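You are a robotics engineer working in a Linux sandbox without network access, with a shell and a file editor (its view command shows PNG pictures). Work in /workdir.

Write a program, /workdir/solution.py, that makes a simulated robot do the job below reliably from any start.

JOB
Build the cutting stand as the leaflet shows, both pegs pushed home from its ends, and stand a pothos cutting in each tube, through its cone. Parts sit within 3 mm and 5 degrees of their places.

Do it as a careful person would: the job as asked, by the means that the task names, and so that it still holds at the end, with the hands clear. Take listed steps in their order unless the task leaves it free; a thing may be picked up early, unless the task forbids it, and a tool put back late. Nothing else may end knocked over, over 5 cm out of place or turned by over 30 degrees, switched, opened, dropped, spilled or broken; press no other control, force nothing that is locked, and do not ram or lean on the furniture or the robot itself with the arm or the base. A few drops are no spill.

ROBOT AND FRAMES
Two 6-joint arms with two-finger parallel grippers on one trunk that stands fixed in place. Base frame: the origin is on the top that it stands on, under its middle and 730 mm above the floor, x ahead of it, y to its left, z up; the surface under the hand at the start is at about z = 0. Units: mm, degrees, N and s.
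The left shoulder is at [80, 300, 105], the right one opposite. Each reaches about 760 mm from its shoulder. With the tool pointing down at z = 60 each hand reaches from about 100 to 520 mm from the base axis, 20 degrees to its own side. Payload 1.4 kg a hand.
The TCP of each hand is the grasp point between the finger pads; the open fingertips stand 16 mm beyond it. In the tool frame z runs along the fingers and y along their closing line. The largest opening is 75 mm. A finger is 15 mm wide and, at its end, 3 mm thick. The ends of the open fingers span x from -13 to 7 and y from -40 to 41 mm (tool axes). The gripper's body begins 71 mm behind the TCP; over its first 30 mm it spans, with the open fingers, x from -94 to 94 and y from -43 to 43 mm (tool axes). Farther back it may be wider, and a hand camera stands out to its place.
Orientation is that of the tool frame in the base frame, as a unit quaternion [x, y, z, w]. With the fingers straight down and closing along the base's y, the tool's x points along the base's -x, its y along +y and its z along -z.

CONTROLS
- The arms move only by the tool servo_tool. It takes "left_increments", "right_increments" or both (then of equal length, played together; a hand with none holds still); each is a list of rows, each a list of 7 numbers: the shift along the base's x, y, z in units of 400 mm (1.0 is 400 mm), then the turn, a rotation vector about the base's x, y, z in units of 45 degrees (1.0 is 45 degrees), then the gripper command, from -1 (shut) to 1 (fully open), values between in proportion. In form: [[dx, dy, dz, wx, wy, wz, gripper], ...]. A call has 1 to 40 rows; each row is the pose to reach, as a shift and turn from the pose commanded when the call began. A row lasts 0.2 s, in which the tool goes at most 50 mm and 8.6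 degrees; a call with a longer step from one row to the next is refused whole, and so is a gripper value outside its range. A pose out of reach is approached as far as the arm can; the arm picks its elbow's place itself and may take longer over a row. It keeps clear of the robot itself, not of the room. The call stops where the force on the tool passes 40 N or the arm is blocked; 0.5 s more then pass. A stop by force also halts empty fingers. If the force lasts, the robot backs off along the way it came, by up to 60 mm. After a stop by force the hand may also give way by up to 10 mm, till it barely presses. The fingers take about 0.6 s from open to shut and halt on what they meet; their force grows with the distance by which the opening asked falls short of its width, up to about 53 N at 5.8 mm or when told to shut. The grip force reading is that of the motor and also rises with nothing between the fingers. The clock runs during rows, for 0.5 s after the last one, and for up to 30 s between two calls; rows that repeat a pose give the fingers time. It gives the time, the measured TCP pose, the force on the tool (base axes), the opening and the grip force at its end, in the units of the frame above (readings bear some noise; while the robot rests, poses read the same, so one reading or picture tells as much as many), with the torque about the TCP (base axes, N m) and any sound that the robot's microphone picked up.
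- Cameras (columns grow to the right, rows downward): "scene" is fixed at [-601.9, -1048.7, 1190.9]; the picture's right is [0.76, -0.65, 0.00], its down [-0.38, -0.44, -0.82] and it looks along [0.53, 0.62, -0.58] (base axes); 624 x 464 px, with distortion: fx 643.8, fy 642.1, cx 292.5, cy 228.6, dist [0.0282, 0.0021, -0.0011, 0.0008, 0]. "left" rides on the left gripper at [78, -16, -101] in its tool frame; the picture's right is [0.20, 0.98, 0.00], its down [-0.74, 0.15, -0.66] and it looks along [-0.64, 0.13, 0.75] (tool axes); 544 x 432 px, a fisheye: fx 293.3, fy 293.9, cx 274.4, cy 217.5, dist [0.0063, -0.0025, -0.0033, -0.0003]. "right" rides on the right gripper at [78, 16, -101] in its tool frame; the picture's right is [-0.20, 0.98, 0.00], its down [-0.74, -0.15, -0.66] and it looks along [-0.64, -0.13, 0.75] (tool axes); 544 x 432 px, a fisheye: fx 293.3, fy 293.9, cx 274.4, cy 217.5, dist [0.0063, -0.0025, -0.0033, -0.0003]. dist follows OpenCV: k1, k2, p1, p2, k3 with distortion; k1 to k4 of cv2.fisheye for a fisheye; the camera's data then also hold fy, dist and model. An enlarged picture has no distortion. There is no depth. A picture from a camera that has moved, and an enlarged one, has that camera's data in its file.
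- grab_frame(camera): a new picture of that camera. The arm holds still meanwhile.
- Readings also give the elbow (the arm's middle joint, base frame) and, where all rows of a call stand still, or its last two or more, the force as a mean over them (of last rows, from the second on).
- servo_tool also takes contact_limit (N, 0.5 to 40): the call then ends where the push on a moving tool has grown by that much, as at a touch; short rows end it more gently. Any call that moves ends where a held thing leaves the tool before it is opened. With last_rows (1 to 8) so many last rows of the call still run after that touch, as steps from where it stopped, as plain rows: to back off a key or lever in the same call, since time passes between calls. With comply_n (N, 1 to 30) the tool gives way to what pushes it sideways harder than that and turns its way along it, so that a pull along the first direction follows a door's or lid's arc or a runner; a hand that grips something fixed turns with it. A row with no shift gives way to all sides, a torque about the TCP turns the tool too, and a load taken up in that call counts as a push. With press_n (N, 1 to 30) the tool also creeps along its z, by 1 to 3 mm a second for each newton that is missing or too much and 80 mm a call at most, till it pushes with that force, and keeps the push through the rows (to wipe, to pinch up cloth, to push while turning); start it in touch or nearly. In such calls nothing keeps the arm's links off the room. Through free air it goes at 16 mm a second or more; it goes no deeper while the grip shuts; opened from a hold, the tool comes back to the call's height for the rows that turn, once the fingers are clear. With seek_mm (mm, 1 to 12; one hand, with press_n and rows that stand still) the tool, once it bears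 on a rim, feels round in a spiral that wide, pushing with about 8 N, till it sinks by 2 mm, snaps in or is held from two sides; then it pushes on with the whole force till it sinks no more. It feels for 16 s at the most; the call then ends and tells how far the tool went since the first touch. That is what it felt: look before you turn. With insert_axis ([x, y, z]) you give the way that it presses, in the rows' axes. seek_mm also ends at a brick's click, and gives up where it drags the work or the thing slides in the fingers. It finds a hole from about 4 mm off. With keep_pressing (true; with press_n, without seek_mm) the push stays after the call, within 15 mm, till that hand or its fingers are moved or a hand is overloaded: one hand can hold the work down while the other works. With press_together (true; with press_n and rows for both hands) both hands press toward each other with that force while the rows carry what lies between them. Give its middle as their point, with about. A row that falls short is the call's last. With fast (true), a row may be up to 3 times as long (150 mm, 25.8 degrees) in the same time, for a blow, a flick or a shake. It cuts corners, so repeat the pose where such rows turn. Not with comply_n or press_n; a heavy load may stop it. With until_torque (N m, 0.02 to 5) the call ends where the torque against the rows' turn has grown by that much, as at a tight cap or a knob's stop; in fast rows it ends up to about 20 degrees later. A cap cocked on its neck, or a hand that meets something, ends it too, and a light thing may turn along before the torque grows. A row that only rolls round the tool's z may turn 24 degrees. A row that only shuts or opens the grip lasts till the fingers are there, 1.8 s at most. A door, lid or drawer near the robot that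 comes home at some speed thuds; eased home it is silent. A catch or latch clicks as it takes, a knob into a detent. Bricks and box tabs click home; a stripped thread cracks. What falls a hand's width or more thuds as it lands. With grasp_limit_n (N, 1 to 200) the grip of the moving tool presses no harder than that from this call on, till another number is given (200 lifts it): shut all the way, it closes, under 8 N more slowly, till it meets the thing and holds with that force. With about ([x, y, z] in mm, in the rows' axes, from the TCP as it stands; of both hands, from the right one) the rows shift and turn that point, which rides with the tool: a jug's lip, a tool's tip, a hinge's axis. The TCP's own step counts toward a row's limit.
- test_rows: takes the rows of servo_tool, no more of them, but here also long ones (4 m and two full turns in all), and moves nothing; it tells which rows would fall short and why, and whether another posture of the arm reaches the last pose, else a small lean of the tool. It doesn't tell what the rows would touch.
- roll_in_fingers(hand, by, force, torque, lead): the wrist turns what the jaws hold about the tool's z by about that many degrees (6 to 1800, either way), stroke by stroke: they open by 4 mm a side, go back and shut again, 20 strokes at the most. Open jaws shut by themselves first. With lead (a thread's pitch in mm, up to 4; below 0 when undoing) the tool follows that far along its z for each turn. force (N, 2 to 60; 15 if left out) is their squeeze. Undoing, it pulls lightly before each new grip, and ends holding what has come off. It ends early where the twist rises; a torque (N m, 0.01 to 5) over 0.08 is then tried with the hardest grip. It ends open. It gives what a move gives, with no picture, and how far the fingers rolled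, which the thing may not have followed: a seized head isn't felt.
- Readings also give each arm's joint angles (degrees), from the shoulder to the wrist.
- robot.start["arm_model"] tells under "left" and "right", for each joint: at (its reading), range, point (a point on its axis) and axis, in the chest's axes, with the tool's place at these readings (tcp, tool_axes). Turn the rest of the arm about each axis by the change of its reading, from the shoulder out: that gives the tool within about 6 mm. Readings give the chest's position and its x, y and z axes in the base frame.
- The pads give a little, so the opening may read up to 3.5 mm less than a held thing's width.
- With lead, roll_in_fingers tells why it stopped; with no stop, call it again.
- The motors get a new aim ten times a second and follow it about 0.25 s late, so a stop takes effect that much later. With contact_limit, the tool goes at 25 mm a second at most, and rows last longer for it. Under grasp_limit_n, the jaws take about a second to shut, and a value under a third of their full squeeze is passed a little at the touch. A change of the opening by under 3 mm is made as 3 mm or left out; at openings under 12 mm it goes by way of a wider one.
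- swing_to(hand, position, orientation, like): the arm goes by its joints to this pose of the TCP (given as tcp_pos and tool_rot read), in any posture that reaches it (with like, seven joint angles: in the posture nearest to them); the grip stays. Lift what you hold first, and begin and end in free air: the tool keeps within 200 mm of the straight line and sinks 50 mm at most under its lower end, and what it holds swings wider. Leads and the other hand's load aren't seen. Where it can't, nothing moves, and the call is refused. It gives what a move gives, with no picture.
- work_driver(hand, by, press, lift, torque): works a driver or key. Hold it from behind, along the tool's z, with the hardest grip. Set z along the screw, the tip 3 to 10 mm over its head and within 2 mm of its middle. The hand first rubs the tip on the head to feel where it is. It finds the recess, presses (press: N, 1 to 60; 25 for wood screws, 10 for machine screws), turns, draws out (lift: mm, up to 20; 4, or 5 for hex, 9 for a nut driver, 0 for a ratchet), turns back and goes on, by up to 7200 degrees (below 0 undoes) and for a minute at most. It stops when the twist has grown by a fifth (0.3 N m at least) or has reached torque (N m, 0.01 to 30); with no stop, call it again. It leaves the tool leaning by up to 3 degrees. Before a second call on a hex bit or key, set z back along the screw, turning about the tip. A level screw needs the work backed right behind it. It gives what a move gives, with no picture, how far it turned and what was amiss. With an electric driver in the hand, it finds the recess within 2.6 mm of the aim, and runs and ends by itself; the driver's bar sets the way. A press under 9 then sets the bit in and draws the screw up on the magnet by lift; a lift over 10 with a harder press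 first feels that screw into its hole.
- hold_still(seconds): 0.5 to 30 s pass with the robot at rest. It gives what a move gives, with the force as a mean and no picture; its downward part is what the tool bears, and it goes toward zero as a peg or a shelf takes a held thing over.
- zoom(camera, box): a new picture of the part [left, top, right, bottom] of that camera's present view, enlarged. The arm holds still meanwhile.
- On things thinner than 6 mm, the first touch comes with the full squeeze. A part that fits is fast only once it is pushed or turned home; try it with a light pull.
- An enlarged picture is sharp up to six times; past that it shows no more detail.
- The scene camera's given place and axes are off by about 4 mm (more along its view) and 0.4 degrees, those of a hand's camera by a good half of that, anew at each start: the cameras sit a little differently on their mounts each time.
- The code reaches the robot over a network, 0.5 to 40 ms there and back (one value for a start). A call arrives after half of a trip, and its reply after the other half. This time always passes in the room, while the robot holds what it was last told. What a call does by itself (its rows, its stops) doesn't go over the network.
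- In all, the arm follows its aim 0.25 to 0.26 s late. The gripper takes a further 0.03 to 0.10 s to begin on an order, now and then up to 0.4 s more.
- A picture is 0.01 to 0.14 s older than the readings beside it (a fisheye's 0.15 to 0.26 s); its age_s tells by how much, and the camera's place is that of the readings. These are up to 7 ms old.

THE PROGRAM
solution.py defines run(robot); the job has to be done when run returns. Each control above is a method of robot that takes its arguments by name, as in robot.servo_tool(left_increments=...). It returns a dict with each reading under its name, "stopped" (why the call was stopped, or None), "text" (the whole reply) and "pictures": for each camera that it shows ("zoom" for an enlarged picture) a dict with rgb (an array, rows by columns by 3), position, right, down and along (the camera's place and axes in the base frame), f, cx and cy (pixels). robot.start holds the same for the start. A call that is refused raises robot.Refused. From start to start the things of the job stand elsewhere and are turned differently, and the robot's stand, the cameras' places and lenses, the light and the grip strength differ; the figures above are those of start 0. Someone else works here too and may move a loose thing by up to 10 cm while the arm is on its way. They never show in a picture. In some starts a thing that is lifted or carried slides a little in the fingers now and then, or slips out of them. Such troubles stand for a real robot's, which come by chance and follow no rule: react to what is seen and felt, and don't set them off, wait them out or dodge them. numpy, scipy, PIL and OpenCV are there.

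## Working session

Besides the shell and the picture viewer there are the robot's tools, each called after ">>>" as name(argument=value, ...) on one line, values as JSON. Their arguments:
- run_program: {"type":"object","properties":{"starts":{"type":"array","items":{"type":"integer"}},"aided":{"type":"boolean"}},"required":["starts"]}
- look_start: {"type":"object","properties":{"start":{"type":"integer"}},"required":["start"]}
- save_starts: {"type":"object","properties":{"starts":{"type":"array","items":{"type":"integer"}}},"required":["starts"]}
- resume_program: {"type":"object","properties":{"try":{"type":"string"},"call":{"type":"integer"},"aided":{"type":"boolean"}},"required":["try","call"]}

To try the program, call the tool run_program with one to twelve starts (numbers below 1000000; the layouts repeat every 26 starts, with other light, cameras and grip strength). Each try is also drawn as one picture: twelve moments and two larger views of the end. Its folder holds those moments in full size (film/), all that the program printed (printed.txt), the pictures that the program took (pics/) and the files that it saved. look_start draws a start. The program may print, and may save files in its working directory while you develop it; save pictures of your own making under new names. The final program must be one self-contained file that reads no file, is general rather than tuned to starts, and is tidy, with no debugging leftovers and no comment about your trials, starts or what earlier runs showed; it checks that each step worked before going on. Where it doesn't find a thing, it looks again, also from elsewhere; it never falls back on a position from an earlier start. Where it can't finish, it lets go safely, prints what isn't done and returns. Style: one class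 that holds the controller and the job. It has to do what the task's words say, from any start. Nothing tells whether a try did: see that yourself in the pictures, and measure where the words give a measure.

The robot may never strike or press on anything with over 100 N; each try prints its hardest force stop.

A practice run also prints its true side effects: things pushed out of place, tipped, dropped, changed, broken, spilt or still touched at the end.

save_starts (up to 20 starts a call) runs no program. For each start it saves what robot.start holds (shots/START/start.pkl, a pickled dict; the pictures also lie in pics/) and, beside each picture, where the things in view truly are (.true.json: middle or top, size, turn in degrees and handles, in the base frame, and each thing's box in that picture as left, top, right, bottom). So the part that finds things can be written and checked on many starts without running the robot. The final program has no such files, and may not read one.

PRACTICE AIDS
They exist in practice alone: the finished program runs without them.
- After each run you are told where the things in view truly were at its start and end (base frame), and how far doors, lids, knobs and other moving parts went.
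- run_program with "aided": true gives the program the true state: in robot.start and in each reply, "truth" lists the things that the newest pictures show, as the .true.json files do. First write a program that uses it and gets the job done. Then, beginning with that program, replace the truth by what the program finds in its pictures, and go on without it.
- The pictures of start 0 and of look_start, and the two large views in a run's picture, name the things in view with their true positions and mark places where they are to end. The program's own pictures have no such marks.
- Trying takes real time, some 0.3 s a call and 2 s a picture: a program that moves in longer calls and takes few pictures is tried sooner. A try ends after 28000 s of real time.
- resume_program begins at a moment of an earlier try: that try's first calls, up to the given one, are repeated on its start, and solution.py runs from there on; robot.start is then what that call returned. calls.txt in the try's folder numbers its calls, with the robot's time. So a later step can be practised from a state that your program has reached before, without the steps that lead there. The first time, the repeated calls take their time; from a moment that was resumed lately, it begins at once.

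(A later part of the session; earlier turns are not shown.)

```bash
cd /workdir; sed -n 1290,1730p core.py
```

```text
            if self.go(hand, postures.pop(int(np.argmin([abs(a - here).max() for a in postures])))):
                self.take_reply(self.robot.hold_still(seconds=0.5))
                yield

    def scan(self, region, count, views):
        """So many more views that each spot of a region has been seen from above, and several times."""
        spots = grid(np.arange(max(region[0][0], 60), min(region[1][0], 730), 45),
                     np.arange(max(region[0][1], -820), min(region[1][1], 830), 45), (0, 100.0))
        for solid in self.solids([t for t in self.known() if t is self.board]):
            spots[distance(solid, spots) <= 0, 2] = 26

        def quality(C):
            sight = spots - C[..., None, :3, 3]
            return np.clip(-1.4 * unit(sight)[..., 2] - 0.2, 0, 1) * np.clip(450 / norm(sight), 0, 1)

        blockers, options, worth = POLE + self.blockers(), [], []
        for hand in SIDE:
            a = self.rng.uniform((-110, -45, 40, 20, -80, -140), (110, 50, 150, 130, 80, 140), (4000, 6)).clip(LOW + 5, HIGH - 5)
            a = a[(self.tool(hand, a)[:, 2, 3] > 150) & (self.camera(hand, a)[:, 2, 2] < -0.5)][:700]
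            a = a[self.clearance(hand, a, self.obstacles(hand, other_parked=True)) > 30]
            options += [(hand, posture) for posture in a]
            worth.append(self.in_sight(hand, a, spots, blockers, WIDE) * quality(self.camera(hand, a)))
        worth, chosen = np.vstack(worth), []
        seen = sum((shows(v, spots, blockers) * quality(v.C) for v in views), np.zeros(len(spots)))
        for _ in range(count):
            chosen.append((worth @ 0.15 ** seen).argmax())
            seen += worth[chosen[-1]]
            worth[chosen[-1]] = 0
        return [self.look(hand, frame=WIDE) for hand in SIDE
                for _ in self.tour(hand, [options[i][1] for i in chosen if options[i][0] == hand])]

    def viewpoints(self, hand, points, count, blockers, steep):
        """Postures from which the hand's camera sees the points from close by and from different sides, and what the worst one costs."""
        arm, middle, n = self.arms[hand], points.mean(0), 12000
        uniform = self.rng.uniform
        eye = shift(*middle) @ turn('z', uniform(0, 360, n)) @ turn('y', uniform(0, 90, n)) @ shift(z=uniform(170, 430, n))
        C = eye @ turn('x', 180) @ turn('z', uniform(0, 360, n)) @ turn('x', uniform(-32, -5, n)) @ turn('y', uniform(-28, 28, n))
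        a = self.solve(hand, C @ inverse(arm.mount @ twist(arm.errors[MOUNT])))
        sight = C[:, :3, 3] - middle
        cost = norm(sight) / 100 + abs(np.degrees(np.arcsin(unit(sight)[:, 2])) - steep) / 15 + abs(a - self.joints(hand)).max(1) / 100
        i = np.flatnonzero((self.slack(hand, a) > 4) & (self.tool(hand, a)[:, 2, 3] > 70 + 70 * self.searching))
        i = i[np.argsort(cost[i])[:1200]]
        i = i[self.clearance(hand, a[i], self.obstacles(hand, other_parked=True)) > 30][:300]
        if len(i) < count:
            return list(a[i]), 99 - len(i)
        cost, chosen = cost[i] + 6 * (1 - self.in_sight(hand, a[i], points, blockers + POLE + self.other_arm(hand, True)).mean(1)), []
        for _ in range(count):
            worst = cost.min()
            chosen.append(i[cost.argmin()])
            cost = cost + 1.5 / (0.05 + norm(unit(sight[i]) - unit(sight[chosen[-1]]))) ** 1.5
        return list(a[chosen]), worst

    def close_views(self, points, count, blockers, steep=50):
        """Close views of the points, by the free hand that sees them best."""
        plans = {hand: self.viewpoints(hand, points, count, blockers, steep) for hand in SIDE if not self.arms[hand].held}
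        hand = min(plans, key=lambda hand: plans[hand][1])
        views = [self.look(hand, points) for _ in self.tour(hand, plans[hand][0])]
        if not views:
            raise RuntimeError('no hand can look at that place')
        return views

    # ------------------------------------------------------------ calibration

    def board_in_camera(self, hand, errors, read, play, board):
        arm = self.arms[hand]
        a = read + joint_errors(errors, read) + np.eye(6)[0] * play[..., None] * errors[PLAY]
        return inverse(frames(arm.nominal @ twist(errors[FOOT]), a)[-1] @ arm.mount @ twist(errors[MOUNT])) @ board

    def calibration_postures(self, hand, board, count):
        """Postures with the board in sight that together tell the most about the arm's errors."""
        arm = self.arms[hand]
        toward = np.degrees(np.arctan2(*(board - arm.nominal)[1::-1, 3]))
        a = self.rng.uniform((toward - 65, -35, 30, -30, -70, -105), (toward + 65, 65, 135, 80, 70, 105), (6000, 6))
        a = a[(self.tool(hand, a)[:, 2, 3] > 140) & (self.tool(hand, a)[:, 0, 3] > 60)]
        marks = apply(board, grid(span(200, 100), (-48, 48), (24,)))
        a = a[self.in_sight(hand, a, marks).mean(1) > 0.75][:400]
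        a = a[self.clearance(hand, a, self.obstacles(hand, other_parked=True)) > 30]
        seen = self.board_in_camera(hand, arm.errors, a, np.zeros(len(a)), board)
        J = np.stack([untwist(inverse(seen) @ self.board_in_camera(hand, arm.errors + d, a, np.zeros(len(a)), board))
                      for d in np.diag(ERROR_SPREAD) * 0.01], -1) * 100
        J /= np.array([0.4, 0.4, 0.6, 0.3, 0.1, 0.1])[:, None] * (0.3 + norm(seen[:, :3, 3]) / 400)[:, None, None]
        chosen, known = [], np.eye(len(ERROR_SPREAD))
        for _ in range(min(count, len(a))):
            gain = np.linalg.slogdet(np.eye(6) + J @ np.linalg.inv(known) @ np.swapaxes(J, 1, 2))[1]
            gain[chosen] = -9
            chosen.append(gain.argmax())
            known = known + J[chosen[-1]].T @ J[chosen[-1]]
        return list(a[chosen])

    def sight_board(self, hand, board, doubt):
        """Measures the board from where the hand's camera is, whose aim may be off by doubt degrees."""
        arm, form = self.arms[hand], SHAPES['board']
        view = self.look(hand, apply(board, corners(form.solids)), 10 + 4 * doubt)
        turns = grid(*[span(doubt, max(doubt / 8, 0.5))] * 3)
        poses = view.C @ twist(np.c_[0 * turns, turns]) @ inverse(view.C) @ board
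        found = best_fit([view], form, board, poses, match(view, form, board, poses, 6), (40, 40, 40, 15, 15, 15))
        if found.share < 0.7 or found.count < 80:
            return None
        doubts = np.linalg.inv(found.information / 0.5 ** 2 + 1e-4 * np.eye(6)) + np.diag([0.2, 0.2, 0.2, 0.25, 0.04, 0.04]) ** 2
        return Record(hand=hand, read=arm.read, play=arm.play, seen=inverse(view.C) @ found.T,
                      weight=np.linalg.cholesky(np.linalg.inv(doubts)).T)

    def adjust(self, sightings, guess):
        """Finds both arms' errors and the board's place from all sightings of the board."""
        n = len(ERROR_MEAN)
        spread = np.r_[ERROR_SPREAD, ERROR_SPREAD, 12, 12, 2]
        mean = np.r_[ERROR_MEAN, ERROR_MEAN, guess[:2, 3], yaw_of(guess)]
        groups = [(k, hand, {key: np.array([getattr(s, key) for s in sightings if s.hand == hand]) for key in ('read', 'play', 'seen', 'weight')})
                  for k, hand in enumerate(SIDE) if any(s.hand == hand for s in sightings)]

        def misses(x):
            return np.concatenate([(g['weight'] @ untwist(inverse(g['seen']) @ self.board_in_camera(
                hand, x[k * n:k * n + n], g['read'], g['play'], flat(*x[-3:])))[..., None])[..., 0] for k, hand, g in groups])

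        x = mean.copy()
        for scale in (100, 12, 5, 4):
            miss = misses(x)
            J = np.stack([(misses(x + d) - miss).ravel() for d in np.diag(spread) * 0.01], -1) * 100
            weight = np.repeat(1 / (1 + (norm(miss) / scale) ** 2), 6)
            x += spread * np.linalg.solve(J.T @ (J * weight[:, None]) + np.eye(len(x)), -J.T @ (weight * miss.ravel()) - (x - mean) / spread)
        for k, arm in enumerate(self.arms.values()):
            arm.errors = x[k * n:k * n + n]
            arm.foot = arm.nominal @ twist(arm.errors[FOOT])
        return flat(*x[-3:])

    def calibrate(self, guess):
        sightings, board = [], guess
        for hand in SIDE:
            mine = 0
            for _ in self.tour(hand, self.calibration_postures(hand, board, 12)):
                sighting = self.sight_board(hand, board, 7 if mine < 3 else 3)
                if sighting:
                    sightings.append(sighting)
                    mine += 1
                    if mine in (3, 6):
                        board = self.adjust(sightings, guess)
            if mine < 5:
                raise RuntimeError(f'the {hand} camera could not find the base board')
        return self.adjust(sightings, guess)

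    # ------------------------------------------------------------ finding things

    def first_sight_of_board(self):
        """The board as the scene camera shows it; the arm on its side bows aside in case it hides the board."""
        views, form = [], SHAPES['board']
        hand = 'left' if self.scene_pose[1, 3] > 0 else 'right'
        self.park(OTHER[hand])
        for posture in (parked(hand), (95 * SIDE[hand], 25, 60, 60, 0, 0), (50 * SIDE[hand], 30, 60, 45, 0, 0)):
            self.go(hand, np.array(posture, float))
            views += [self.look('scene', grid((200, 580), (y - 230, y + 230), (0, 30)), 0) for y in (-300, 0, 300)]
            guesses = [(score, locate(views, form, T, 8, (8, 8, 8, 0.4, 0.4, 3))) for T, score in spot(views, form, TABLE, 4, [])]
            score, found = max(guesses, key=lambda guess: guess[0] * guess[1].share)
            if score > 0.55 and found.share > 0.7:
                break
        return flat(*found.T[:2, 3], yaw_of(found.T))

    def missing(self, kind):
        return INVENTORY[kind][0] - sum(t.kind == kind for t in self.things)

    def greens(self, views, wanted=None):
        """The green in the views, without that of the known cuttings other than the wanted one."""
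        cuttings = [t for t in self.known() if t.kind == 'cutting']
        printed = [s for t in self.things if t.kind in ('leaflet', 'carton') for s in moved(SHAPES[t.kind].solids[:1], t.T, 3)]
        blockers = self.blockers(*cuttings) + self.solids([t for t in self.known() if t.kind == 'tube'])
        maps = green_maps(views, blockers, None if wanted and wanted.T[2, 2] > 0.5 else printed)
        for thing in cuttings:
            for view, chart in zip(views, maps) if thing is not wanted else ():
                erase_cutting(view, [chart], thing.T)
        return maps

    def guesses(self, kind, views, region, count, rest=None, base=0.0):
        """Fits for things of a kind that the views may show and that are not known yet, the likeliest first."""
        if kind == 'cutting':
            yield from (Record(T=T, share=score - 0.2) for T, score in spot_cuttings(views, self.greens(views), region, count, self.rng))
            return
        form, blockers = SHAPES[kind], self.blockers()
        for T, score in spot(views, form if rest is None else from_above(form, rest), region, count + 4, blockers, base):
            T = T if rest is None else T @ rest
            middle = apply(T, form.solids[0].T[None, :3, 3])
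            if score > INVENTORY[kind][1] * (1 if rest is None else 0.5) and all(distance(s, middle) > 2 for s in self.solids(self.known())):
                best = sorted(views, key=lambda v: -len(visible_edges(v, form, T, blockers)[0]))[:6]
                yield locate(best, form, T, 12 if kind in ('leaflet', 'carton') else 5, STANDING if rest is None else FALLEN, blockers)

    def admit(self, kind, found):
        """Adds a thing that a fit has shown, after a closer look if the fit leaves doubt."""
        form, least = SHAPES[kind], INVENTORY[kind][2]
        if 0.6 * least < found.share < least:
            views = self.close_views(corners(moved(form.solids, found.T)), 3, self.blockers())
            if kind == 'cutting':
                T, score = fit_lying_cutting(views, self.greens(views), found.T, 5, self.rng)
                found = Record(T=T, share=score - 0.2)
            else:
                found = locate(views, form, found.T, 4, STANDING, self.blockers())
        if found.share > least:
            thing = self.add(kind, found.T)
            for content, offset in IN_RACK if kind == 'rack' else ():
                self.add(content, found.T @ offset, thing)

    def take_stock(self):
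        """Looks over the table, from ever new sides, until nothing is missing."""
        self.begin_search()
        views = []
        for count in (30, 10, 10):
            views += self.scan(TABLE, count, views)
            for kind in filter(self.missing, SOUGHT):
                for found in self.guesses(kind, views, TABLE, self.missing(kind)):
                    self.admit(kind, found)
                    if not self.missing(kind):
                        break
            if not any(map(self.missing, SOUGHT)):
                break
        self.tabletop = np.vstack([self.tabletop, corners(self.solids(self.things))[:, :2]])
        self.room = POLE + moved(WALL, shift(x=max(705, self.tabletop[:, 0].max())))

    def survey(self):
        self.begin_search()
        self.board = self.add('board', self.calibrate(self.first_sight_of_board()))
        self.take_stock()

    # ------------------------------------------------------------ planning

    def access(self, hand, thing, part, stations, turns, usable, hosts, ignored=()):
        """For each grip: what it costs to hold the thing, best turned, at all stations; and the open hand's way from the first."""
        grip, turned = grid(np.flatnonzero(usable), np.arange(len(turns))).T
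        local = turns[turned] @ part.grips[grip]
        poses = stations[0] @ local
        others = self.obstacles(hand, [thing, *hosts, *ignored], True)
        fingers = hand_balls(hand, part.opening)

        def cost_at(poses):
            _, first, back = np.unique(poses.reshape(-1, 16).round(1) + 0, axis=0, return_index=True, return_inverse=True)
            a = self.solve(hand, poses[first])
            slack, cost = self.slack(hand, a), np.full(len(a), np.inf)
            low = apply(poses[first], fingers[:, :3])[..., 2].min(1)
            i = np.flatnonzero((slack > 1.5) & (low > -0.3))
            near = self.clearance(hand, a[i], self.solids(hosts), part.opening, floor=-1.5, far=6)
            i, near = i[near > 1], near[near > 1]
            gap = self.clearance(hand, a[i], others, part.opening, floor=-20, far=20)
            cost[i] = np.where(gap > -2, 150 / np.maximum(gap + 5, 1) ** 2 + 1.5 / near + 8 / slack[i] + 0.01 * abs(a[i, 4]), np.inf)
            return cost[back.ravel()]

        def clear_of_thing(local):
            points = apply(local, fingers[:, :3]).reshape(-1, 3)
            gaps = np.min([distance(s, points) for s in SHAPES[thing.kind].solids], 0)
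            return (gaps.reshape(len(local), -1) - fingers[:, 3]).min(1) > 1

        cost = np.zeros(len(poses))
        for station in stations:
            i = np.flatnonzero(np.isfinite(cost))
            cost[i] = np.maximum(cost[i], cost_at(station @ local[i])) if len(i) else 0
        best, ways = np.full(len(poses), np.inf), np.zeros((len(poses), 3))
        for upward, length, extra in ((0, HOVER, 0), (0.5, HOVER, 0.1), (1, HOVER, 0.2), (0, 28, 2), (0.5, 28, 2), (1, 28, 2)):
            way = length * unit(upward * np.eye(3)[2] - (1 - upward) * poses[:, :3, 2])
            total = np.where(best > cost + extra + 1, cost + extra, np.inf)
            for share in (1, 0.6, 0.3, 0):
                i = np.flatnonzero(np.isfinite(total))
                if len(i):
                    away = shift(*(share * way[i]).T) @ poses[i]
                    clear = clear_of_thing(inverse(stations[0] @ turns[turned[i]]) @ away)
                    total[i] += np.where(clear, cost_at(away) / 5 if share else 0, np.inf)
            ways[total < best], best = way[total < best], np.minimum(best, total)
        best += min(thing.mishaps, 3) * self.rng.uniform(0, 1, len(best))
        out = Record(cost=np.full(len(usable), np.inf), turn=np.zeros((len(usable), 4, 4)), way=np.zeros((len(usable), 3)), stations=stations)
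        order = np.argsort(-best)
        out.cost[grip[order]], out.turn[grip[order]], out.way[grip[order]] = best[order], turns[turned[order]], ways[order]
        return out

    def usable(self, part, ways=None):
        """For each hand, the grips that serve these ways; without ways, all."""
        return {hand: np.isfinite(ways[hand].cost) if ways else np.ones(len(part.grips), bool) for hand in SIDE}

    def possible(self, ways):
        return any(np.isfinite(way.cost).any() for way in ways.values())

    def ways_to_take(self, thing, part, T, others=None, ignored=()):
        """How each hand can take a thing at T, or leave it there, by the grips that also serve the other ways."""
        hosts, lift, turns, way = [], np.array([0, 0, part.lift]), part.symmetry, ENTRIES[thing.kind]
        if T is thing.T and thing.host is self.board:
            hosts, lift = self.stand(), (T @ way.frame)[:3, 2] * (way.depth + 12)
        elif T is thing.T and thing.host:
            hosts = [thing.host]
        if thing.kind == 'cutting':
            turns = turn('z', [(np.degrees(np.arctan2(T[2, 1], T[2, 0])) + 7.5) % 15 - 7.5])
        stations = shift(*np.outer(lift, np.linspace(0, 1, int(norm(lift) / 45) + 2))) @ T
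        return {hand: self.access(hand, thing, part, stations, turns, usable, hosts, ignored) for hand, usable in self.usable(part, others).items()}

    def ways_to_seat(self, thing, part, seat, others=None, ignored=()):
        turns, way = self.leaf_turns(seat) if thing.kind == 'cutting' else part.symmetry, ENTRIES[thing.kind]
        stations = self.before_seat(thing.kind, seat, np.linspace(way.last, way.depth + 12, int(way.depth / 45) + 2))
        stations = np.vstack([stations, [self.board.T @ way.lookout @ inverse(self.board.T) @ stations[-1]]])
        hosts = self.stand()
        return {hand: self.access(hand, thing, part, stations, turns, usable, hosts, ignored) for hand, usable in self.usable(part, others).items()}

    def leaf_turns(self, seat):
        """The turns of a cutting in a seat that keep its leaf off the other seats and their leaves."""
        others = [apply(inverse(self.board.T) @ t.T, (0, 45, 205)) for t in self.things if t.kind == 'cutting' and t.seat is not None]
        others = np.array(others + [other[:3, 3] for other in STEPS['cutting'] if not np.array_equal(other, seat)])
        return ANY_YAW[norm(apply(seat @ ANY_YAW, (0, 55, 0))[:, None, :2] - others[:, :2]).min(1) > 42]

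    def before_seat(self, kind, seat, gap, aside=np.eye(4)):
        """A part's pose on its way into a seat."""
        frame = ENTRIES[kind].frame
        return self.board.T @ seat @ frame @ shift(z=gap) @ aside @ inverse(frame)

    def best_move(self, thing, part, takes, leaves, seat=None):
        """The best hand and grip for both ends of a move; None if no grip serves both."""
        costs = {hand: part.cost + takes[hand].cost + leaves[hand].cost for hand in SIDE}
        hand = min(SIDE, key=lambda hand: costs[hand].min())
        i = costs[hand].argmin()
        if not np.isfinite(costs[hand][i]):
            return None
        take, leave = (Record(way=ways[hand].way[i], stations=ways[hand].stations) for ways in (takes, leaves))
        turned = takes[hand].turn[i]
        return Record(cost=costs[hand][i], hand=hand, thing=thing, part=part, seat=seat, take=take, leave=leave,
                      grip=turned @ part.grips[i], turn=leaves[hand].turn[i] @ inverse(turned))

    def cheapest(self, moves, fair=FAIR_COST, count=1):
        """The cheapest of the moves, of which no more are worked out once so many have a fair cost."""
        found = []
        for move in filter(None, moves):
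            found.append(move)
            if sum(m.cost < fair for m in found) == count:
                break
        return min(found, key=lambda m: m.cost, default=None)

    def free_places(self, thing, rest, near, avoided=()):
        """Poses in which a thing could rest on the bare table, amid where things were found; those first that are roomy and near a point."""
        n = 2000
        poses = flat(*self.rng.uniform((140, -660, 0), (580, 660, 360), (n, 3)).T) @ rest
        body = balls(SHAPES[thing.kind].solids, 14)
        points = apply(poses, body[:, :3]).reshape(-1, 3)
        feet = [s for arm in self.arms.values() for s in moved([drum(0, 100, 75)], arm.foot)]
        solids = self.room + feet + self.solids([t for t in self.things if t is not thing]) + list(avoided)
        rim = ConvexHull(self.tabletop).equations
        inside = 30 - (points[:, :2] @ rim[:, :2].T + rim[:, 2]).max(1)
        room = (np.min([inside] + [distance(s, points) for s in solids], 0).reshape(n, -1) - body[:, 3]).min(1)
        far = norm(apply(poses, body[:, :3].mean(0))[:, :2] - near)
        order = np.argsort(far / 8 - np.minimum(room, 60) + self.rng.uniform(0, 25, n))
        return poses[order[room[order] > 15][:40]]

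    def rests_for(self, thing):
        """The poses to set a thing down in: the proper one, or else one that is no worse than its present one."""
        if thing.kind == 'cutting':
            return [lying(thing.T)]
        poses, up = rests(thing.kind), thing.T[2, :3]
        rank = np.argmin([abs(R[2, 2] - up[2]) if len(GRIPS[thing.kind][0].symmetry) > 1 else norm(R[2, :3] - up) for R in poses])
        return poses[:rank + 1]

    def plan_direct(self, thing, seat, ignored=()):
        def moves():
            for part in GRIPS[thing.kind]:
                takes = self.ways_to_take(thing, part, thing.T, ignored=ignored)
                yield self.best_move(thing, part, takes, self.ways_to_seat(thing, part, seat, takes, ignored), seat)

        return self.cheapest(moves())

    def plan_relay(self, thing, seat, ignored=()):
        """A move to a place from which a hand can take the thing to its seat."""
        usual = GRIPS[thing.kind][0]
        leaves = self.ways_to_seat(thing, usual, seat, ignored=ignored)
        seater = min(SIDE, key=lambda hand: leaves[hand].cost.min())

        def moves():
            for part in GRIPS[thing.kind] if self.possible(leaves) else ():
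                takes = self.ways_to_take(thing, part, thing.T, ignored=ignored)
                taker = min(SIDE, key=lambda hand: takes[hand].cost.min())
                near = (280, 180 * (SIDE[taker] + SIDE[seater]))
                for T in self.free_places(thing, self.rests_for(thing)[0], near) if self.possible(takes) else ():
                    first = self.best_move(thing, part, takes, self.ways_to_take(thing, part, T, takes, ignored))
                    second = first and self.best_move(thing, usual, self.ways_to_take(thing, usual, T, leaves, ignored), leaves)
                    if second:
                        first.cost = max(first.cost, second.cost) + 0.2 * min(first.cost, second.cost) + DETOUR
                        yield first

        return self.cheapest(moves(), FAIR_COST + DETOUR, 3)

    def places_for(self, thing, part, takes, avoided=()):
        """Moves that take a thing to roomy places away from the board."""
        avoided = moved(SHAPES['board'].solids, self.board.T, 50) + list(avoided)
        for rest in self.rests_for(thing) if self.possible(takes) else ():
            places = self.free_places(thing, rest, (330, 1.3 * thing.T[1, 3]), avoided)
            move = self.cheapest((self.best_move(thing, part, takes, self.ways_to_take(thing, part, T, takes)) for T in places), count=3)
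            if move:
                return move
        return None

    def plan_aside(self, thing, avoided=()):
        return self.measured(thing) and self.cheapest(
            self.places_for(thing, part, self.ways_to_take(thing, part, thing.T), avoided) for part in GRIPS[thing.kind])

    def loose(self, *kinds):
        return [t for t in self.things if t.kind in kinds and t.seat is None]

    def gap(self, thing, solids):
        body = balls(self.solids([thing]), 5)
        return min((distance(s, body[:, :3]) - body[:, 3]).min() for s in solids)

    def lying_on(self, thing):
        """The loose cuttings that a thing would carry along if it were lifted."""
        swept = [s for z in range(10, 130, 6) for s in moved(self.solids([thing]), shift(z=z))]
        return [t for t in self.loose('cutting') if t is not thing and self.gap(t, swept) < 2]

    def plan_clearing(self, thing, seat):
        """A move that takes another loose thing out of the way of this one."""
        others = [t for t in self.loose('peg', 'tube', 'cone', 'cutting') if t is not thing]
        move = self.cheapest(plan(thing, seat, others) for plan in (self.plan_direct, self.plan_relay))
        if not move:
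            return None
        poses = [T @ grip for end, grip in ((move.take, move.grip), (move.leave, move.turn @ move.grip))
                 for T in (*end.stations, shift(*end.way) @ end.stations[0])]
        lane = [s for a in self.solve(move.hand, np.array(poses)) for s in self.arm_solids(move.hand, a=a, opening=move.part.opening)]
        blockers = self.lying_on(thing) or sorted((t for t in others if self.gap(t, lane) < 8), key=lambda t: self.gap(t, lane))
        return self.cheapest(self.plan_aside(t, moved(lane, np.eye(4), 15)) for t in blockers if t.moves < 4)

    def next_move(self, kind, seats):
        """The most direct of the moves that bring a step forward."""
        things = sorted(self.loose(kind), key=lambda t: t.T[1, 3])
        seats = sorted(seats, key=lambda seat: (self.board.T @ seat)[1, 3])
        order = sorted(np.ndindex(len(things), len(seats)), key=lambda p: (abs(p[0] - p[1]), things[p[0]].mishaps))
        pairs = [(things[i], seats[j]) for i, j in order]
        free = [(thing, seat) for thing, seat in pairs if not self.lying_on(thing)]

        def moves():
            yield from (self.measured(thing) and self.plan_direct(thing, seat) for thing, seat in free)
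            yield from (self.measured(thing) and self.plan_relay(thing, seat) for thing, seat in free[:len(things)] if thing.moves < 4)
            yield from (self.measured(thing) and self.plan_clearing(thing, seat) for thing, seat in pairs[:len(things)])

        return (self.cheapest(self.plan_aside(cutting) for cutting in self.lying_on(self.board) if cutting.host is not self.board)
                or self.cheapest(moves()) or self.cheapest(self.plan_aside(thing) for thing in things if thing.moves < 4))

    # ------------------------------------------------------------ checking by eye

    def stand(self):
        return [self.board] + [t for t in self.things if t.seat is not None and t.kind != 'cutting']

    def free_seats(self, kind):
        return [seat for seat in STEPS[kind] if not any(t.kind == kind and np.array_equal(t.seat, seat) for t in self.things)]

    def nearest_seat(self, thing):
        return min(self.free_seats(thing.kind), key=lambda seat: norm((self.board.T @ seat - thing.T)[:3, 3]))
```

```bash
cd /workdir; sed -n 1730,2219p core.py
```

```text
    def offset(self, thing, seat):
        """How far a part is short of a seat, and how far beside the way into it."""
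        way = ENTRIES[thing.kind]
        poses = inverse(self.board.T @ seat) @ thing.T @ GRIPS[thing.kind][0].symmetry
        off = min((apply(poses, way.foot) - way.foot) @ way.frame[:3, :3], key=lambda off: norm(off).max())
        return off[:, 2].max(), norm(off[:, :2]).max()

    def host_of(self, thing):
        """The board or the rack, if a part sticks in it."""
        if thing.kind in STEPS:
            way, (gap, aside) = ENTRIES[thing.kind], self.offset(thing, self.nearest_seat(thing))
            if -way.leeway[0] - 2 < gap < way.depth + (4 if thing.kind == 'peg' else -2) and aside < way.leeway[1] and thing.T[2, 2] > 0.95:
                return self.board
        return next((t for t in self.things if t.kind == 'rack' and t is not thing and distance(self.solids([t])[0], thing.T[None, :3, 3]) < -3), None)

    def note(self, thing, T):
        """Notes a measured pose, and whether a part has reached its seat; a peg has only once it has been squeezed home."""
        self.put(thing, T)
        thing.lost, thing.host = False, self.host_of(thing)
        if thing.host is self.board and thing.kind != 'peg':
            self.accept(thing)

    def accept(self, thing):
        seat = self.nearest_seat(thing)
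        if self.offset(thing, seat)[0] < ENTRIES[thing.kind].leeway[0]:
            thing.seat, thing.T = seat, thing.T if thing.kind == 'cutting' else self.board.T @ seat

    def round_seat(self, seat):
        """Points that span the stand near a seat."""
        top = corners(self.solids(self.stand()))[:, 2].max()
        return apply(self.board.T, grid(np.clip(seat[0, 3] + np.array([-110, 110]), -200, 200), (-48, 48), (24, top)))

    def sight(self, views, thing, T, doubt, spread=STANDING):
        """A fit for a thing that should be near T, together with what is fixed in it."""
        if thing.kind == 'cutting':
            maps = self.greens(views, thing)
            if thing.host is self.board:
                T = fit_standing_cutting(views, maps, self.board.T @ self.nearest_seat(thing), self.rng)[0]
                return Record(T=T, share=green_share(views, maps, T) - 0.1)
            T, score = fit_lying_cutting(views, maps, T, doubt, self.rng)
            return Record(T=T, share=score - 0.1)
        members = [thing] + [t for t in self.known() if t.host is thing and t.seat is not None and t.kind not in ('tube', 'cutting')]
        form = joined([(SHAPES[t.kind], inverse(thing.T) @ t.T) for t in members]) if members[1:] else SHAPES[thing.kind]
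        blockers = self.blockers(*members) + moved(self.solids([t for t in self.things if t.lost and t.host is thing]), np.eye(4), 2)
        if thing.host is self.board and spread is not FALLEN:
            way, seat = ENTRIES[thing.kind], self.nearest_seat(thing)
            found = locate_along(views, form, self.board.T @ seat, (self.board.T @ seat @ way.frame)[:3, 2] * way.depth, blockers)
        else:
            found = locate(views, form, T, doubt, LOOSE if thing.host and spread is STANDING else spread, blockers)
        found.share *= min(found.count / 25, 1)
        if thing.kind in WARMTHS and not thing.host and warmth(views, form, found.T, blockers) < WARMTHS[thing.kind]:
            found.share /= 2
        return found

    def find_stand(self, views, doubt=5):
        """Notes where exactly the stand stands, if the views show it."""
        found = self.sight(views, self.board, flat(*self.board.T[:2, 3], yaw_of(self.board.T)), doubt)
        seen = found.share > 0.5 and found.count > 60
        if seen:
            self.put(self.board, found.T)
        return seen

    def find_again(self, hand, thing):
        """Looks at a thing from where the hand is and notes where exactly it stands, if it is there."""
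        if thing.host is self.board:
            self.find_stand([self.look(hand, self.round_seat(self.nearest_seat(thing)))])
        view = self.look(hand, corners(self.solids([thing])), 18)
        if thing.kind == 'cutting':
            if thing.views:
                T = self.sight(thing.views + [view, view], thing, thing.T, 1.5).T
                thing.T = T @ turn('z', -untwist(inverse(thing.T) @ T)[5])
            return bool(thing.views) and greenness([view], self.greens([view], thing), thing.T[None])[0] > 0.4
        found = self.sight([view], thing, thing.T, 7)
        if found.share > 0.45:
            self.note(thing, found.T)
        return found.share > 0.45

    def look_closely(self, thing, poses, album=None):
        """Looks from several sides whether a thing is near one of the poses, and notes it there; the album keeps the views."""
        points, in_stand = corners(moved(SHAPES[thing.kind].solids, poses[0])), thing.host is self.board
        if in_stand:
            points = np.vstack([points, self.round_seat(self.nearest_seat(thing))[1::2]])
        views = self.close_views(points, 4 if thing.kind == 'cutting' else 3, self.blockers(thing), 35 if in_stand else 50)
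        if album is not None:
            album += views
        if in_stand:
            self.find_stand(views)
        fits = [self.sight(views, thing, T, 5 if thing.kind == 'cutting' else 12) for T in poses]
        best = max(fits, key=lambda found: found.share)
        if thing.kind in STEPS and thing.kind != 'cutting' and best.share < 0.75:
            best = max([best] + [self.sight(views, thing, T, 12, FALLEN) for T in poses], key=lambda found: found.share - 0.1 * (found is not best))
        if best.share > (0.5 if thing.kind in STEPS else INVENTORY[thing.kind][2]):
            thing.views = views if thing.kind == 'cutting' else None
            self.note(thing, best.T)
        return not thing.lost

    def measured(self, thing):
        """Measures a lying cutting from close by, unless that has been done."""
        if thing.kind == 'cutting' and not thing.views:
            thing.lost = True
            if not self.look_closely(thing, [thing.T]):
                raise RuntimeError('a cutting is not where it was')
        return True

    def search(self, thing, views, region):
        """Looks closely at the places where the views may show a thing, standing or fallen over, on the table or on another thing."""
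        tops = {round(SHAPES[t.kind].level + t.T[2, 3]) for t in self.known() if t.kind in ('board', 'rack', 'block', 'rail')
                and self.gap(thing, moved(self.solids([t]), shift(z=-t.T[2, 3]))) < 50}
        small = thing.kind in TUMBLES
        guesses = [found for base in {0} | (tops if small else set()) for rest in [None] + rests(thing.kind)[1:]
                   for found in self.guesses(thing.kind, views, region, 1, rest, base) if found.share > 0.3]
        guesses = [found.T for found in sorted(guesses, key=lambda found: -found.share)]
        for _ in range(3):
            middles = [apply(T, SHAPES[thing.kind].solids[0].T[:3, 3]) for T in guesses]
            near = [norm(middle - middles[0]) < 35 for middle in middles]
            if guesses and self.look_closely(thing, [T for T, close in zip(guesses, near) if close][:5]):
                return True
            guesses = [T for T, close in zip(guesses, near) if not close]
        return False

    def find_lost(self, thing):
        """Looks for a thing that is not as expected: at its place, where its host has got to, round that place, then all over the table."""
        self.begin_search()
        views = []
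        if self.look_closely(thing, [thing.T], views):
            return
        host, thing.host = thing.host, None
        if host:
            host.lost, before = True, host.T
            self.find_lost(host)
            thing.T = host.T @ inverse(before) @ thing.T
            if norm((host.T - before)[:3, 3]) > 6 and self.look_closely(thing, [thing.T]):
                return
        body = corners(self.solids([thing]))[:, :2]
        for reach, count in ((130, 7), (260, 9), (2000, 25), (2000, 15)):
            region = np.maximum(body.min(0) - reach, TABLE[0]) // CELL * CELL, np.minimum(body.max(0) + reach, TABLE[1])
            views += self.scan(region, count, views)
            if self.search(thing, views, region):
                return
        raise RuntimeError(f'the {thing.kind} cannot be found')

    def sight_cutting_in_hand(self, hand, views, spread):
        """The held cutting's pose in the tool frame, and how well the views bear that out."""
        thing, tool = self.arms[hand].held, self.tool(hand)
        pivot = axes(np.cross(tool[:3, 1], thing.T[:3, 2]), tool[:3, 1], thing.T[:3, 2], tool[:3, 3])
        maps = self.greens(views, thing)
        T = fit_cutting(views, maps, thing.T, pivot, np.array(spread), self.rng)[0]
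        return Record(T=inverse(tool) @ T, share=green_share(views, maps, T) - 0.15)

    def note_grip(self, hand, found):
        arm = self.arms[hand]
        if found.share > 0.45:
            arm.grip, arm.held.T = found.T, self.tool(hand) @ found.T
        return found.share > 0.45

    def check_grip(self, hand):
        """Looks at what the hand holds and notes how it sits between the fingers; of a cutting, this tells only that it is there."""
        arm, tool = self.arms[hand], self.tool(hand)
        thing, form, blockers = arm.held, SHAPES[arm.held.kind], self.blockers(arm.held)
        body, spread = corners(self.solids([thing])), SWIVELLING if thing.kind == 'plate' else SLIDING
        view = self.look(hand, body, 12)
        if thing.kind == 'cutting':
            return self.sight_cutting_in_hand(hand, [view], (1, 0.5, 4, 0.5, 10, 12)).share > 0.45
        fits = [locate_held(view, form, tool, arm.grip, 6, spread, blockers)]
        if fits[0].share < 0.7:
            view = self.look(hand, np.vstack([body, body - (0, 0, 50)]), 20)
            for slid in (0, 18, 36, 54):
                grip = shift(*-slid * tool[2, :3] * (1, 0, 1)) @ arm.grip
                fits.append(locate_held(view, form, tool, grip, 13, spread, blockers))
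                fits[-1].share -= 0.04 + slid / 600
                if min(distance(s, np.zeros((1, 3))) for s in moved(form.solids, fits[-1].T)) > 16:
                    fits.pop()
        return self.note_grip(hand, max(fits, key=lambda found: found.share))

    def witness_grip(self, hand, views):
        """Notes how a thing sits between the fingers, as the other hand's views show it."""
        thing = self.arms[hand].held
        if thing.kind == 'cutting':
            return any(self.note_grip(hand, self.sight_cutting_in_hand(hand, views, spread)) for spread in ((3, 3, 4, 3, 7, 14), (4, 4, 14, 5, 25, 50)))
        found = locate(views, SHAPES[thing.kind], thing.T, 6, SEATED, self.blockers(thing))
        return self.note_grip(hand, Record(T=inverse(self.tool(hand)) @ found.T, share=found.share * min(found.count / 40, 1)))

    def sight_seat(self, move):
        """Measures the held part and the stand; where the hand's own camera cannot see both, the other hand's does."""
        hand, kind, way = move.hand, move.thing.kind, ENTRIES[move.thing.kind]
        lookout = self.board.T @ way.lookout @ inverse(self.board.T) @ self.tool(hand, self.aim_at_seat(move, way.depth + 12))
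        self.go_to(hand, lookout)
        self.settle(hand, lookout, tries=1)
        gripped = kind != 'cutting' and self.check_grip(hand)
        if gripped and kind != 'rail' and self.find_stand([self.look(hand, self.round_seat(move.seat))]):
            return
        points = np.vstack([corners(self.solids([move.thing])), self.round_seat(move.seat)[1::2]])
        for _ in range(2):
            views = self.close_views(points, 3, self.blockers(move.thing), 35)
            gripped, stands = self.witness_grip(hand, views) or gripped, self.find_stand(views)
            if gripped and stands:
                break
        self.park(OTHER[hand])
        if not stands:
            self.board.lost = True
            raise RuntimeError('the stand is not where it was')
        if not gripped:
            raise RuntimeError(f'the {kind} cannot be seen in the hand')

    # ------------------------------------------------------------ handling

    def hover(self, move, T):
        """Brings the open hand to where it begins its way to a grip at T."""
        self.set_fingers(move.hand, move.part.opening)
        self.go_to(move.hand, shift(*move.take.way) @ T)
        self.settle(move.hand, shift(*move.take.way) @ T, tries=1)

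    def close_in(self, move, T):
        """Takes the open fingers round a thing; fingertips that belong on the table are set down on it."""
        hand, way = move.hand, unit(move.take.way)
        lowest = apply(T, hand_balls(hand, move.part.opening)[:, :3])[:, 2].min()
        for back, tolerance in ((20, 1.2), (7 if lowest < 2 else 0, 1.0)):
            self.glide(hand, shift(*back * way) @ T, 30)
            self.settle(hand, shift(*back * way) @ T, tolerance, tries=3)
        if lowest < 2:
            self.glide(hand, shift(z=-lowest - 2) @ T, 12)

    def holds(self, move):
        return self.arms[move.hand].opening > 1.5 and self.reply[move.hand + '_finger_force'] > 0.6

    def holds_well(self, move):
        return self.holds(move) and -4.5 < self.arms[move.hand].opening - move.part.width < 2.5

    def pinch(self, hand):
        """Closes the fingers lightly on a stem.

        Under a force limit, the first touch would come with the full squeeze. So an opening just short of the stem's width is
        asked for, as often as it takes for the fingers to stop where they hold it.
        """
        opening, forces = 4.7, []
        for count in range(1, 25):
            self.set_fingers(hand, opening, grasp_limit_n=200)
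            forces.append(self.reply[hand + '_finger_force'])
            if forces[-1] > np.interp(count, (8, 16), (3, 1.8)):
                return
            if count % 4 == 0 and max(forces[-4:]) < 1.2:
                opening -= 0.3
            self.set_fingers(hand, self.rng.uniform(8.5, 12))

    def take(self, move):
        hand, thing, part, arm = move.hand, move.thing, move.part, self.arms[move.hand]
        self.hover(move, thing.T @ move.grip)
        if not self.find_again(hand, thing):
            thing.lost = True
            raise RuntimeError(f'the {thing.kind} is not where it was')
        if thing.seat is not None:
            return
        thing.lost = True
        self.close_in(move, thing.T @ move.grip)
        self.pinch(hand) if thing.kind == 'cutting' else self.set_fingers(hand, 0, grasp_limit_n=part.force)
        if not self.holds_well(move):
            self.let_go(hand, part.opening, move.take.way)
            raise RuntimeError(f'the fingers missed the {thing.kind}')
        off = untwist(inverse(self.tool(hand)) @ thing.T @ move.grip) * (1, 0, 1, 0, 1, 0)
        arm.held, arm.move, arm.grip = thing, move, twist(off) @ inverse(move.grip)
        thing.host, thing.views, thing.lost = None, None, False
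        self.glide(hand, move.take.stations[-1] @ inverse(move.take.stations[0]) @ self.tool(hand))
        if not (self.check_grip(hand) or self.holds_well(move)):
            self.lose(hand)

    def let_go(self, hand, opening, way):
        self.arms[hand].held = None
        self.command(hand, np.tile(self.arms[hand].read, (2, 1)))
        self.set_fingers(hand, opening)
        self.glide(hand, shift(*way) @ self.tool(hand))
        self.settle(hand, self.tool(hand), tries=1)

    def release(self, move, T):
        """Lets go of a thing that should now rest at T, and looks whether it does."""
        thing = move.thing
        thing.T, thing.lost, thing.host = T, True, None if move.seat is None else self.board
        self.let_go(move.hand, move.part.opening, move.leave.way)
        if thing.kind != 'cutting':
            self.find_again(move.hand, thing)
            thing.lost |= move.seat is not None and thing.seat is None and thing.kind != 'peg'

    def to_tool(self, move):
        """The tool's pose in the frame of the place that the held thing is to take; a cutting may take it with any roll."""
        T = move.turn @ inverse(self.arms[move.hand].grip)
        return turn('z', -untwist(T @ inverse(move.turn @ move.grip))[5]) @ T if move.thing.kind == 'cutting' else T

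    def set_down(self, move):
        hand, place = move.hand, move.leave.stations[0]
        self.go_to(hand, move.leave.stations[-1] @ self.to_tool(move))
        self.check_grip(hand)
        T = place @ self.to_tool(move)
        self.glide(hand, shift(z=12) @ T)
        self.settle(hand, shift(z=12) @ T, 2)
        self.glide(hand, shift(z=-2) @ T, 15)
        move.thing.moves += 1
        self.release(move, place @ move.turn)

    def put_away(self, hand):
        """Sets down a thing that could not be brought to where it was meant to go; if nowhere else, then where it came from."""
        arm = self.arms[hand]
        move, thing = arm.move, arm.held
        self.back_out(move)
        part = Record(**{**vars(move.part), 'grips': inverse(arm.grip)[None], 'cost': np.zeros(1), 'symmetry': np.eye(4)[None]})
        takes = {h: Record(cost=np.array([0 if h == hand else np.inf]), turn=np.eye(4)[None], way=[move.take.way], stations=move.take.stations)
                 for h in SIDE}
        thing.T = move.take.stations[0].copy()
        arm.move = self.places_for(thing, part, takes) or Record(**{**vars(move), 'leave': move.take, 'turn': np.eye(4), 'seat': None})
        self.set_down(arm.move)

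    # ------------------------------------------------------------ fitting

    def aim_at_seat(self, move, gap, x=0.0, y=0.0, tilt=0.0, push_x=0.0, push_y=0.0, push=0.0):
        """The postures for the held part so far short of its seat, with its foot so far aside, so tilted and so pushed.

        x and y run away from the wrist. A part that is deep in its hole swings about the rim.
        """
        kind, way, to_tool = move.thing.kind, ENTRIES[move.thing.kind], self.to_tool(move)
        sx, sy = np.where((inverse(way.frame) @ move.turn @ move.grip)[:2, 2] < 0, -1, 1)
        swing = np.degrees((way.depth - gap > 45) / np.maximum(way.depth - gap, 1))
        aside = shift(sx * x, sy * y) @ turn('y', sx * (way.tilt[0] * tilt - swing * x)) @ turn('x', sy * (swing * y - way.tilt[1] * tilt))
        force = np.stack(np.broadcast_arrays(sx * push_x, sy * push_y, -push), -1) @ (self.board.T @ move.seat @ way.frame)[:3, :3].T
        poses = self.before_seat(kind, move.seat, gap, aside) @ to_tool
        return self.pressing(move.hand, poses, apply(inverse(to_tool), way.foot).mean(0), force)

    def left_to_go(self, move):
        return self.offset(move.thing, move.seat)[0]

    def line_up(self, move, *aim):
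        """Brings the held part, in free air, exactly before its seat."""
        self.follow(move.hand, self.aim_at_seat(move, *np.transpose([aim])), 40)
        foot = apply(inverse(self.to_tool(move)), ENTRIES[move.thing.kind].foot)
        self.settle(move.hand, self.tool(move.hand, self.aim_at_seat(move, *aim)), 1.2, foot)

    def feel_in(self, move, error):
        """Sets the held part on the rim of its seat and slides it to where it drops in."""
        hand, way = move.hand, ENTRIES[move.thing.kind]
        rim, (x, y) = way.depth, way.slides[0, :2] + error
        self.line_up(move, rim + 10, x, y, 1)
        path = [(rim + 10, x, y, 1, 0, 0, 0), (rim - 1, x, y, 1, 0, 0, 0)]
        for gap, (dx, dy, push_x, push_y) in zip(np.linspace(rim - 1, rim - 3, len(way.slides)), way.slides):
            path.append((gap, dx + error[0], dy + error[1], 1, push_x, push_y, way.push))
        path.append((rim - 6, 0, 0, 0.3, 0, 0, way.push / 2))
        self.follow(hand, self.aim_at_seat(move, *np.transpose(path)), way.speed)
        self.wiggle(hand, self.aim_at_seat(move, rim - 7, push=way.push / 2))
        return self.left_to_go(move) < rim - 4

    def push_in(self, move):
        """Works a part that has found its seat in all the way, with more force where it sticks."""
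        hand, kind, way = move.hand, move.thing.kind, ENTRIES[move.thing.kind]
        gaps = np.linspace(way.depth - 7, way.last, int(np.ceil((way.depth - 7 - way.last) / 20)) + 1)
        for start, goal in zip(gaps, gaps[1:]):
            self.wiggle(hand, self.aim_at_seat(move, np.linspace(start, goal, len(GENTLE))))
            for push in way.push * np.array([1, 2]):
                if self.left_to_go(move) > goal + (4 if goal > way.last else 1.5) or (goal == 0 and push == way.push):
                    self.wiggle(hand, self.aim_at_seat(move, max(goal, self.left_to_go(move) - 3), push=push))
            if kind == 'rail':
                self.check_grip(hand)
        return self.left_to_go(move) < {'rail': 10, 'peg': 23}.get(kind, 3)

    def lower_in(self, move, error):
        """Lowers a round part into its seat and stirs it, under a light push, where it catches."""
        hand, way = move.hand, ENTRIES[move.thing.kind]
        gap = way.depth + 8
        self.line_up(move, gap, *error)
        for goal in (way.depth - 8, way.last) if move.thing.kind == 'tube' else (way.last,):
            self.follow(hand, self.aim_at_seat(move, np.linspace(gap, goal, 8)), 25)
            for k in range(13):
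                x, y = min(k * 1.5, 2 + k / 4) * np.array([np.cos(1.3 * k), np.sin(1.3 * k)])
                self.wiggle(hand, self.aim_at_seat(move, max(goal, self.left_to_go(move) - 3), x, y, 0, x / 6, y / 6, way.push), GENTLE[5:])
                if self.left_to_go(move) < goal + 2.5:
                    break
            else:
                return False
            gap = goal
        self.wiggle(hand, self.aim_at_seat(move, way.last, push=way.push / 2), GENTLE[7:])
        return True

    def back_out(self, move):
        """Draws the held part out of its seat, if it is in or at it."""
        if move.seat is not None:
            (gap, aside), hover = self.offset(move.thing, move.seat), ENTRIES[move.thing.kind].depth + 12
            if gap < hover - 3 and aside < 40:
                out = (self.board.T @ move.seat @ ENTRIES[move.thing.kind].frame)[:3, 2]
                self.glide(move.hand, shift(*(hover - gap) * out) @ self.tool(move.hand), 25)

    def mount(self, move):
        kind, way = move.thing.kind, ENTRIES[move.thing.kind]
        for attempt in range(8):
            self.sight_seat(move)
            error = self.rng.normal(size=2) * min(attempt / 2, 1.2)
            if self.feel_in(move, error) and self.push_in(move) if len(way.slides) else self.lower_in(move, error):
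                return self.release(move, self.before_seat(kind, move.seat, self.left_to_go(move) if kind == 'peg' else 0) @ move.turn)
            self.back_out(move)
        raise RuntimeError(f'the {kind} does not go into its seat')

    def squeeze_home(self, peg):
        """Squeezes a peg that sticks in its hole; the opening of the fingers tells whether its head has met the upright."""
        seat = self.nearest_seat(peg)
        stations = (self.board.T @ seat)[None]
        ways = {hand: self.access(hand, peg, SQUEEZE, stations, SQUEEZE.symmetry, usable, self.stand()) for hand, usable in self.usable(SQUEEZE).items()}
        move = self.best_move(peg, SQUEEZE, ways, ways)
        if not move:
            raise RuntimeError('no hand can squeeze the peg home')
        hand, way = move.hand, unit(move.take.way)
        self.hover(move, self.board.T @ seat @ move.grip)
        self.find_stand([self.look(hand, self.round_seat(seat))])
        T, peg.lost = self.board.T @ seat @ shift(x=min(20 - self.offset(peg, seat)[0], 0)) @ move.grip, True
        self.glide(hand, shift(*8 * way) @ T)
        self.settle(hand, shift(*8 * way) @ T, 1.0)
        self.wiggle(hand, self.reach(hand, shift(*np.outer(way, np.linspace(8, 0, len(GENTLE)))) @ T))
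        self.set_fingers(hand, 0, grasp_limit_n=200)
        self.set_fingers(hand, 0)
        home = abs(self.arms[hand].opening - SQUEEZE.width) < 1
        self.let_go(hand, SQUEEZE.opening, move.take.way)
        if not self.find_again(hand, peg):
            self.find_lost(peg)
        if home and peg.host is self.board:
            self.accept(peg)
        if peg.seat is None:
            peg.mishaps += 1
            raise RuntimeError('the peg is not home yet')

    # ------------------------------------------------------------ the job

    def advance(self, kind):
        """Does the next thing that a step needs."""
        holding, lost = [hand for hand in SIDE if self.arms[hand].held], [t for t in self.things if t.lost]
        if holding:
            return self.put_away(holding[0])
        if not self.board:
            return self.survey()
        if lost:
            return self.find_lost(lost[0])
        if not self.loose(kind):
            return self.take_stock()
        self.searching = False
        for peg in self.loose('peg'):
            if peg.host is self.board:
                return self.squeeze_home(peg)
        move = self.next_move(kind, self.free_seats(kind))
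        if not move:
            raise RuntimeError(f'no {kind} can be brought to its seat')
        move.thing.mishaps += 1
        self.take(move)
        if self.arms[move.hand].held:
            self.set_down(move) if move.seat is None else self.mount(move)
        move.thing.mishaps -= 1

    def step(self, kind):
        """Works at a step until all its seats are filled; False if troubles do not end."""
        troubles = 0
        for _ in range(12 * len(STEPS[kind]) + 20):
            if not self.free_seats(kind) or troubles > 6 + 2 * len(STEPS[kind]):
                break
            try:
                self.advance(kind)
            except Exception as trouble:
                troubles += 1
                print(f'{kind}: {trouble}')
        return not self.free_seats(kind)

    def lay_down(self, hand):
        """Lowers what the hand holds until it bears on something, and lets go."""
        arm = self.arms[hand]
        a = self.solve(hand, shift(z=-np.arange(0, 600, 4)) @ self.tool(hand))
        a = a[:np.cumprod(self.slack(hand, a) > -1).sum()]
        gaps = self.clearance(hand, a, self.obstacles(hand), load=self.load(hand))
        self.follow(hand, a[:np.cumprod(gaps > 0).sum() + 1], 30)
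        self.let_go(hand, arm.move.part.opening, (0, 0, HOVER))

    def finish(self):
        """Frees the hands and takes them clear of everything."""
        for hand, arm in self.arms.items():
            for action in (self.put_away, self.lay_down, self.park):
                try:
                    if arm.held or action == self.park:
                        action(hand)
                except Exception as trouble:
                    print(trouble)

    def work(self):
        done = all(self.step(kind) for kind in STEPS)
        self.finish()
        left = [f'{len(self.free_seats(kind))} x {kind}' for kind in STEPS if self.free_seats(kind)]
        print('The stand is built and the cuttings stand in it.' if done else 'Not done: ' + ', '.join(left))


def run(robot):
    Builder(robot).work()
```

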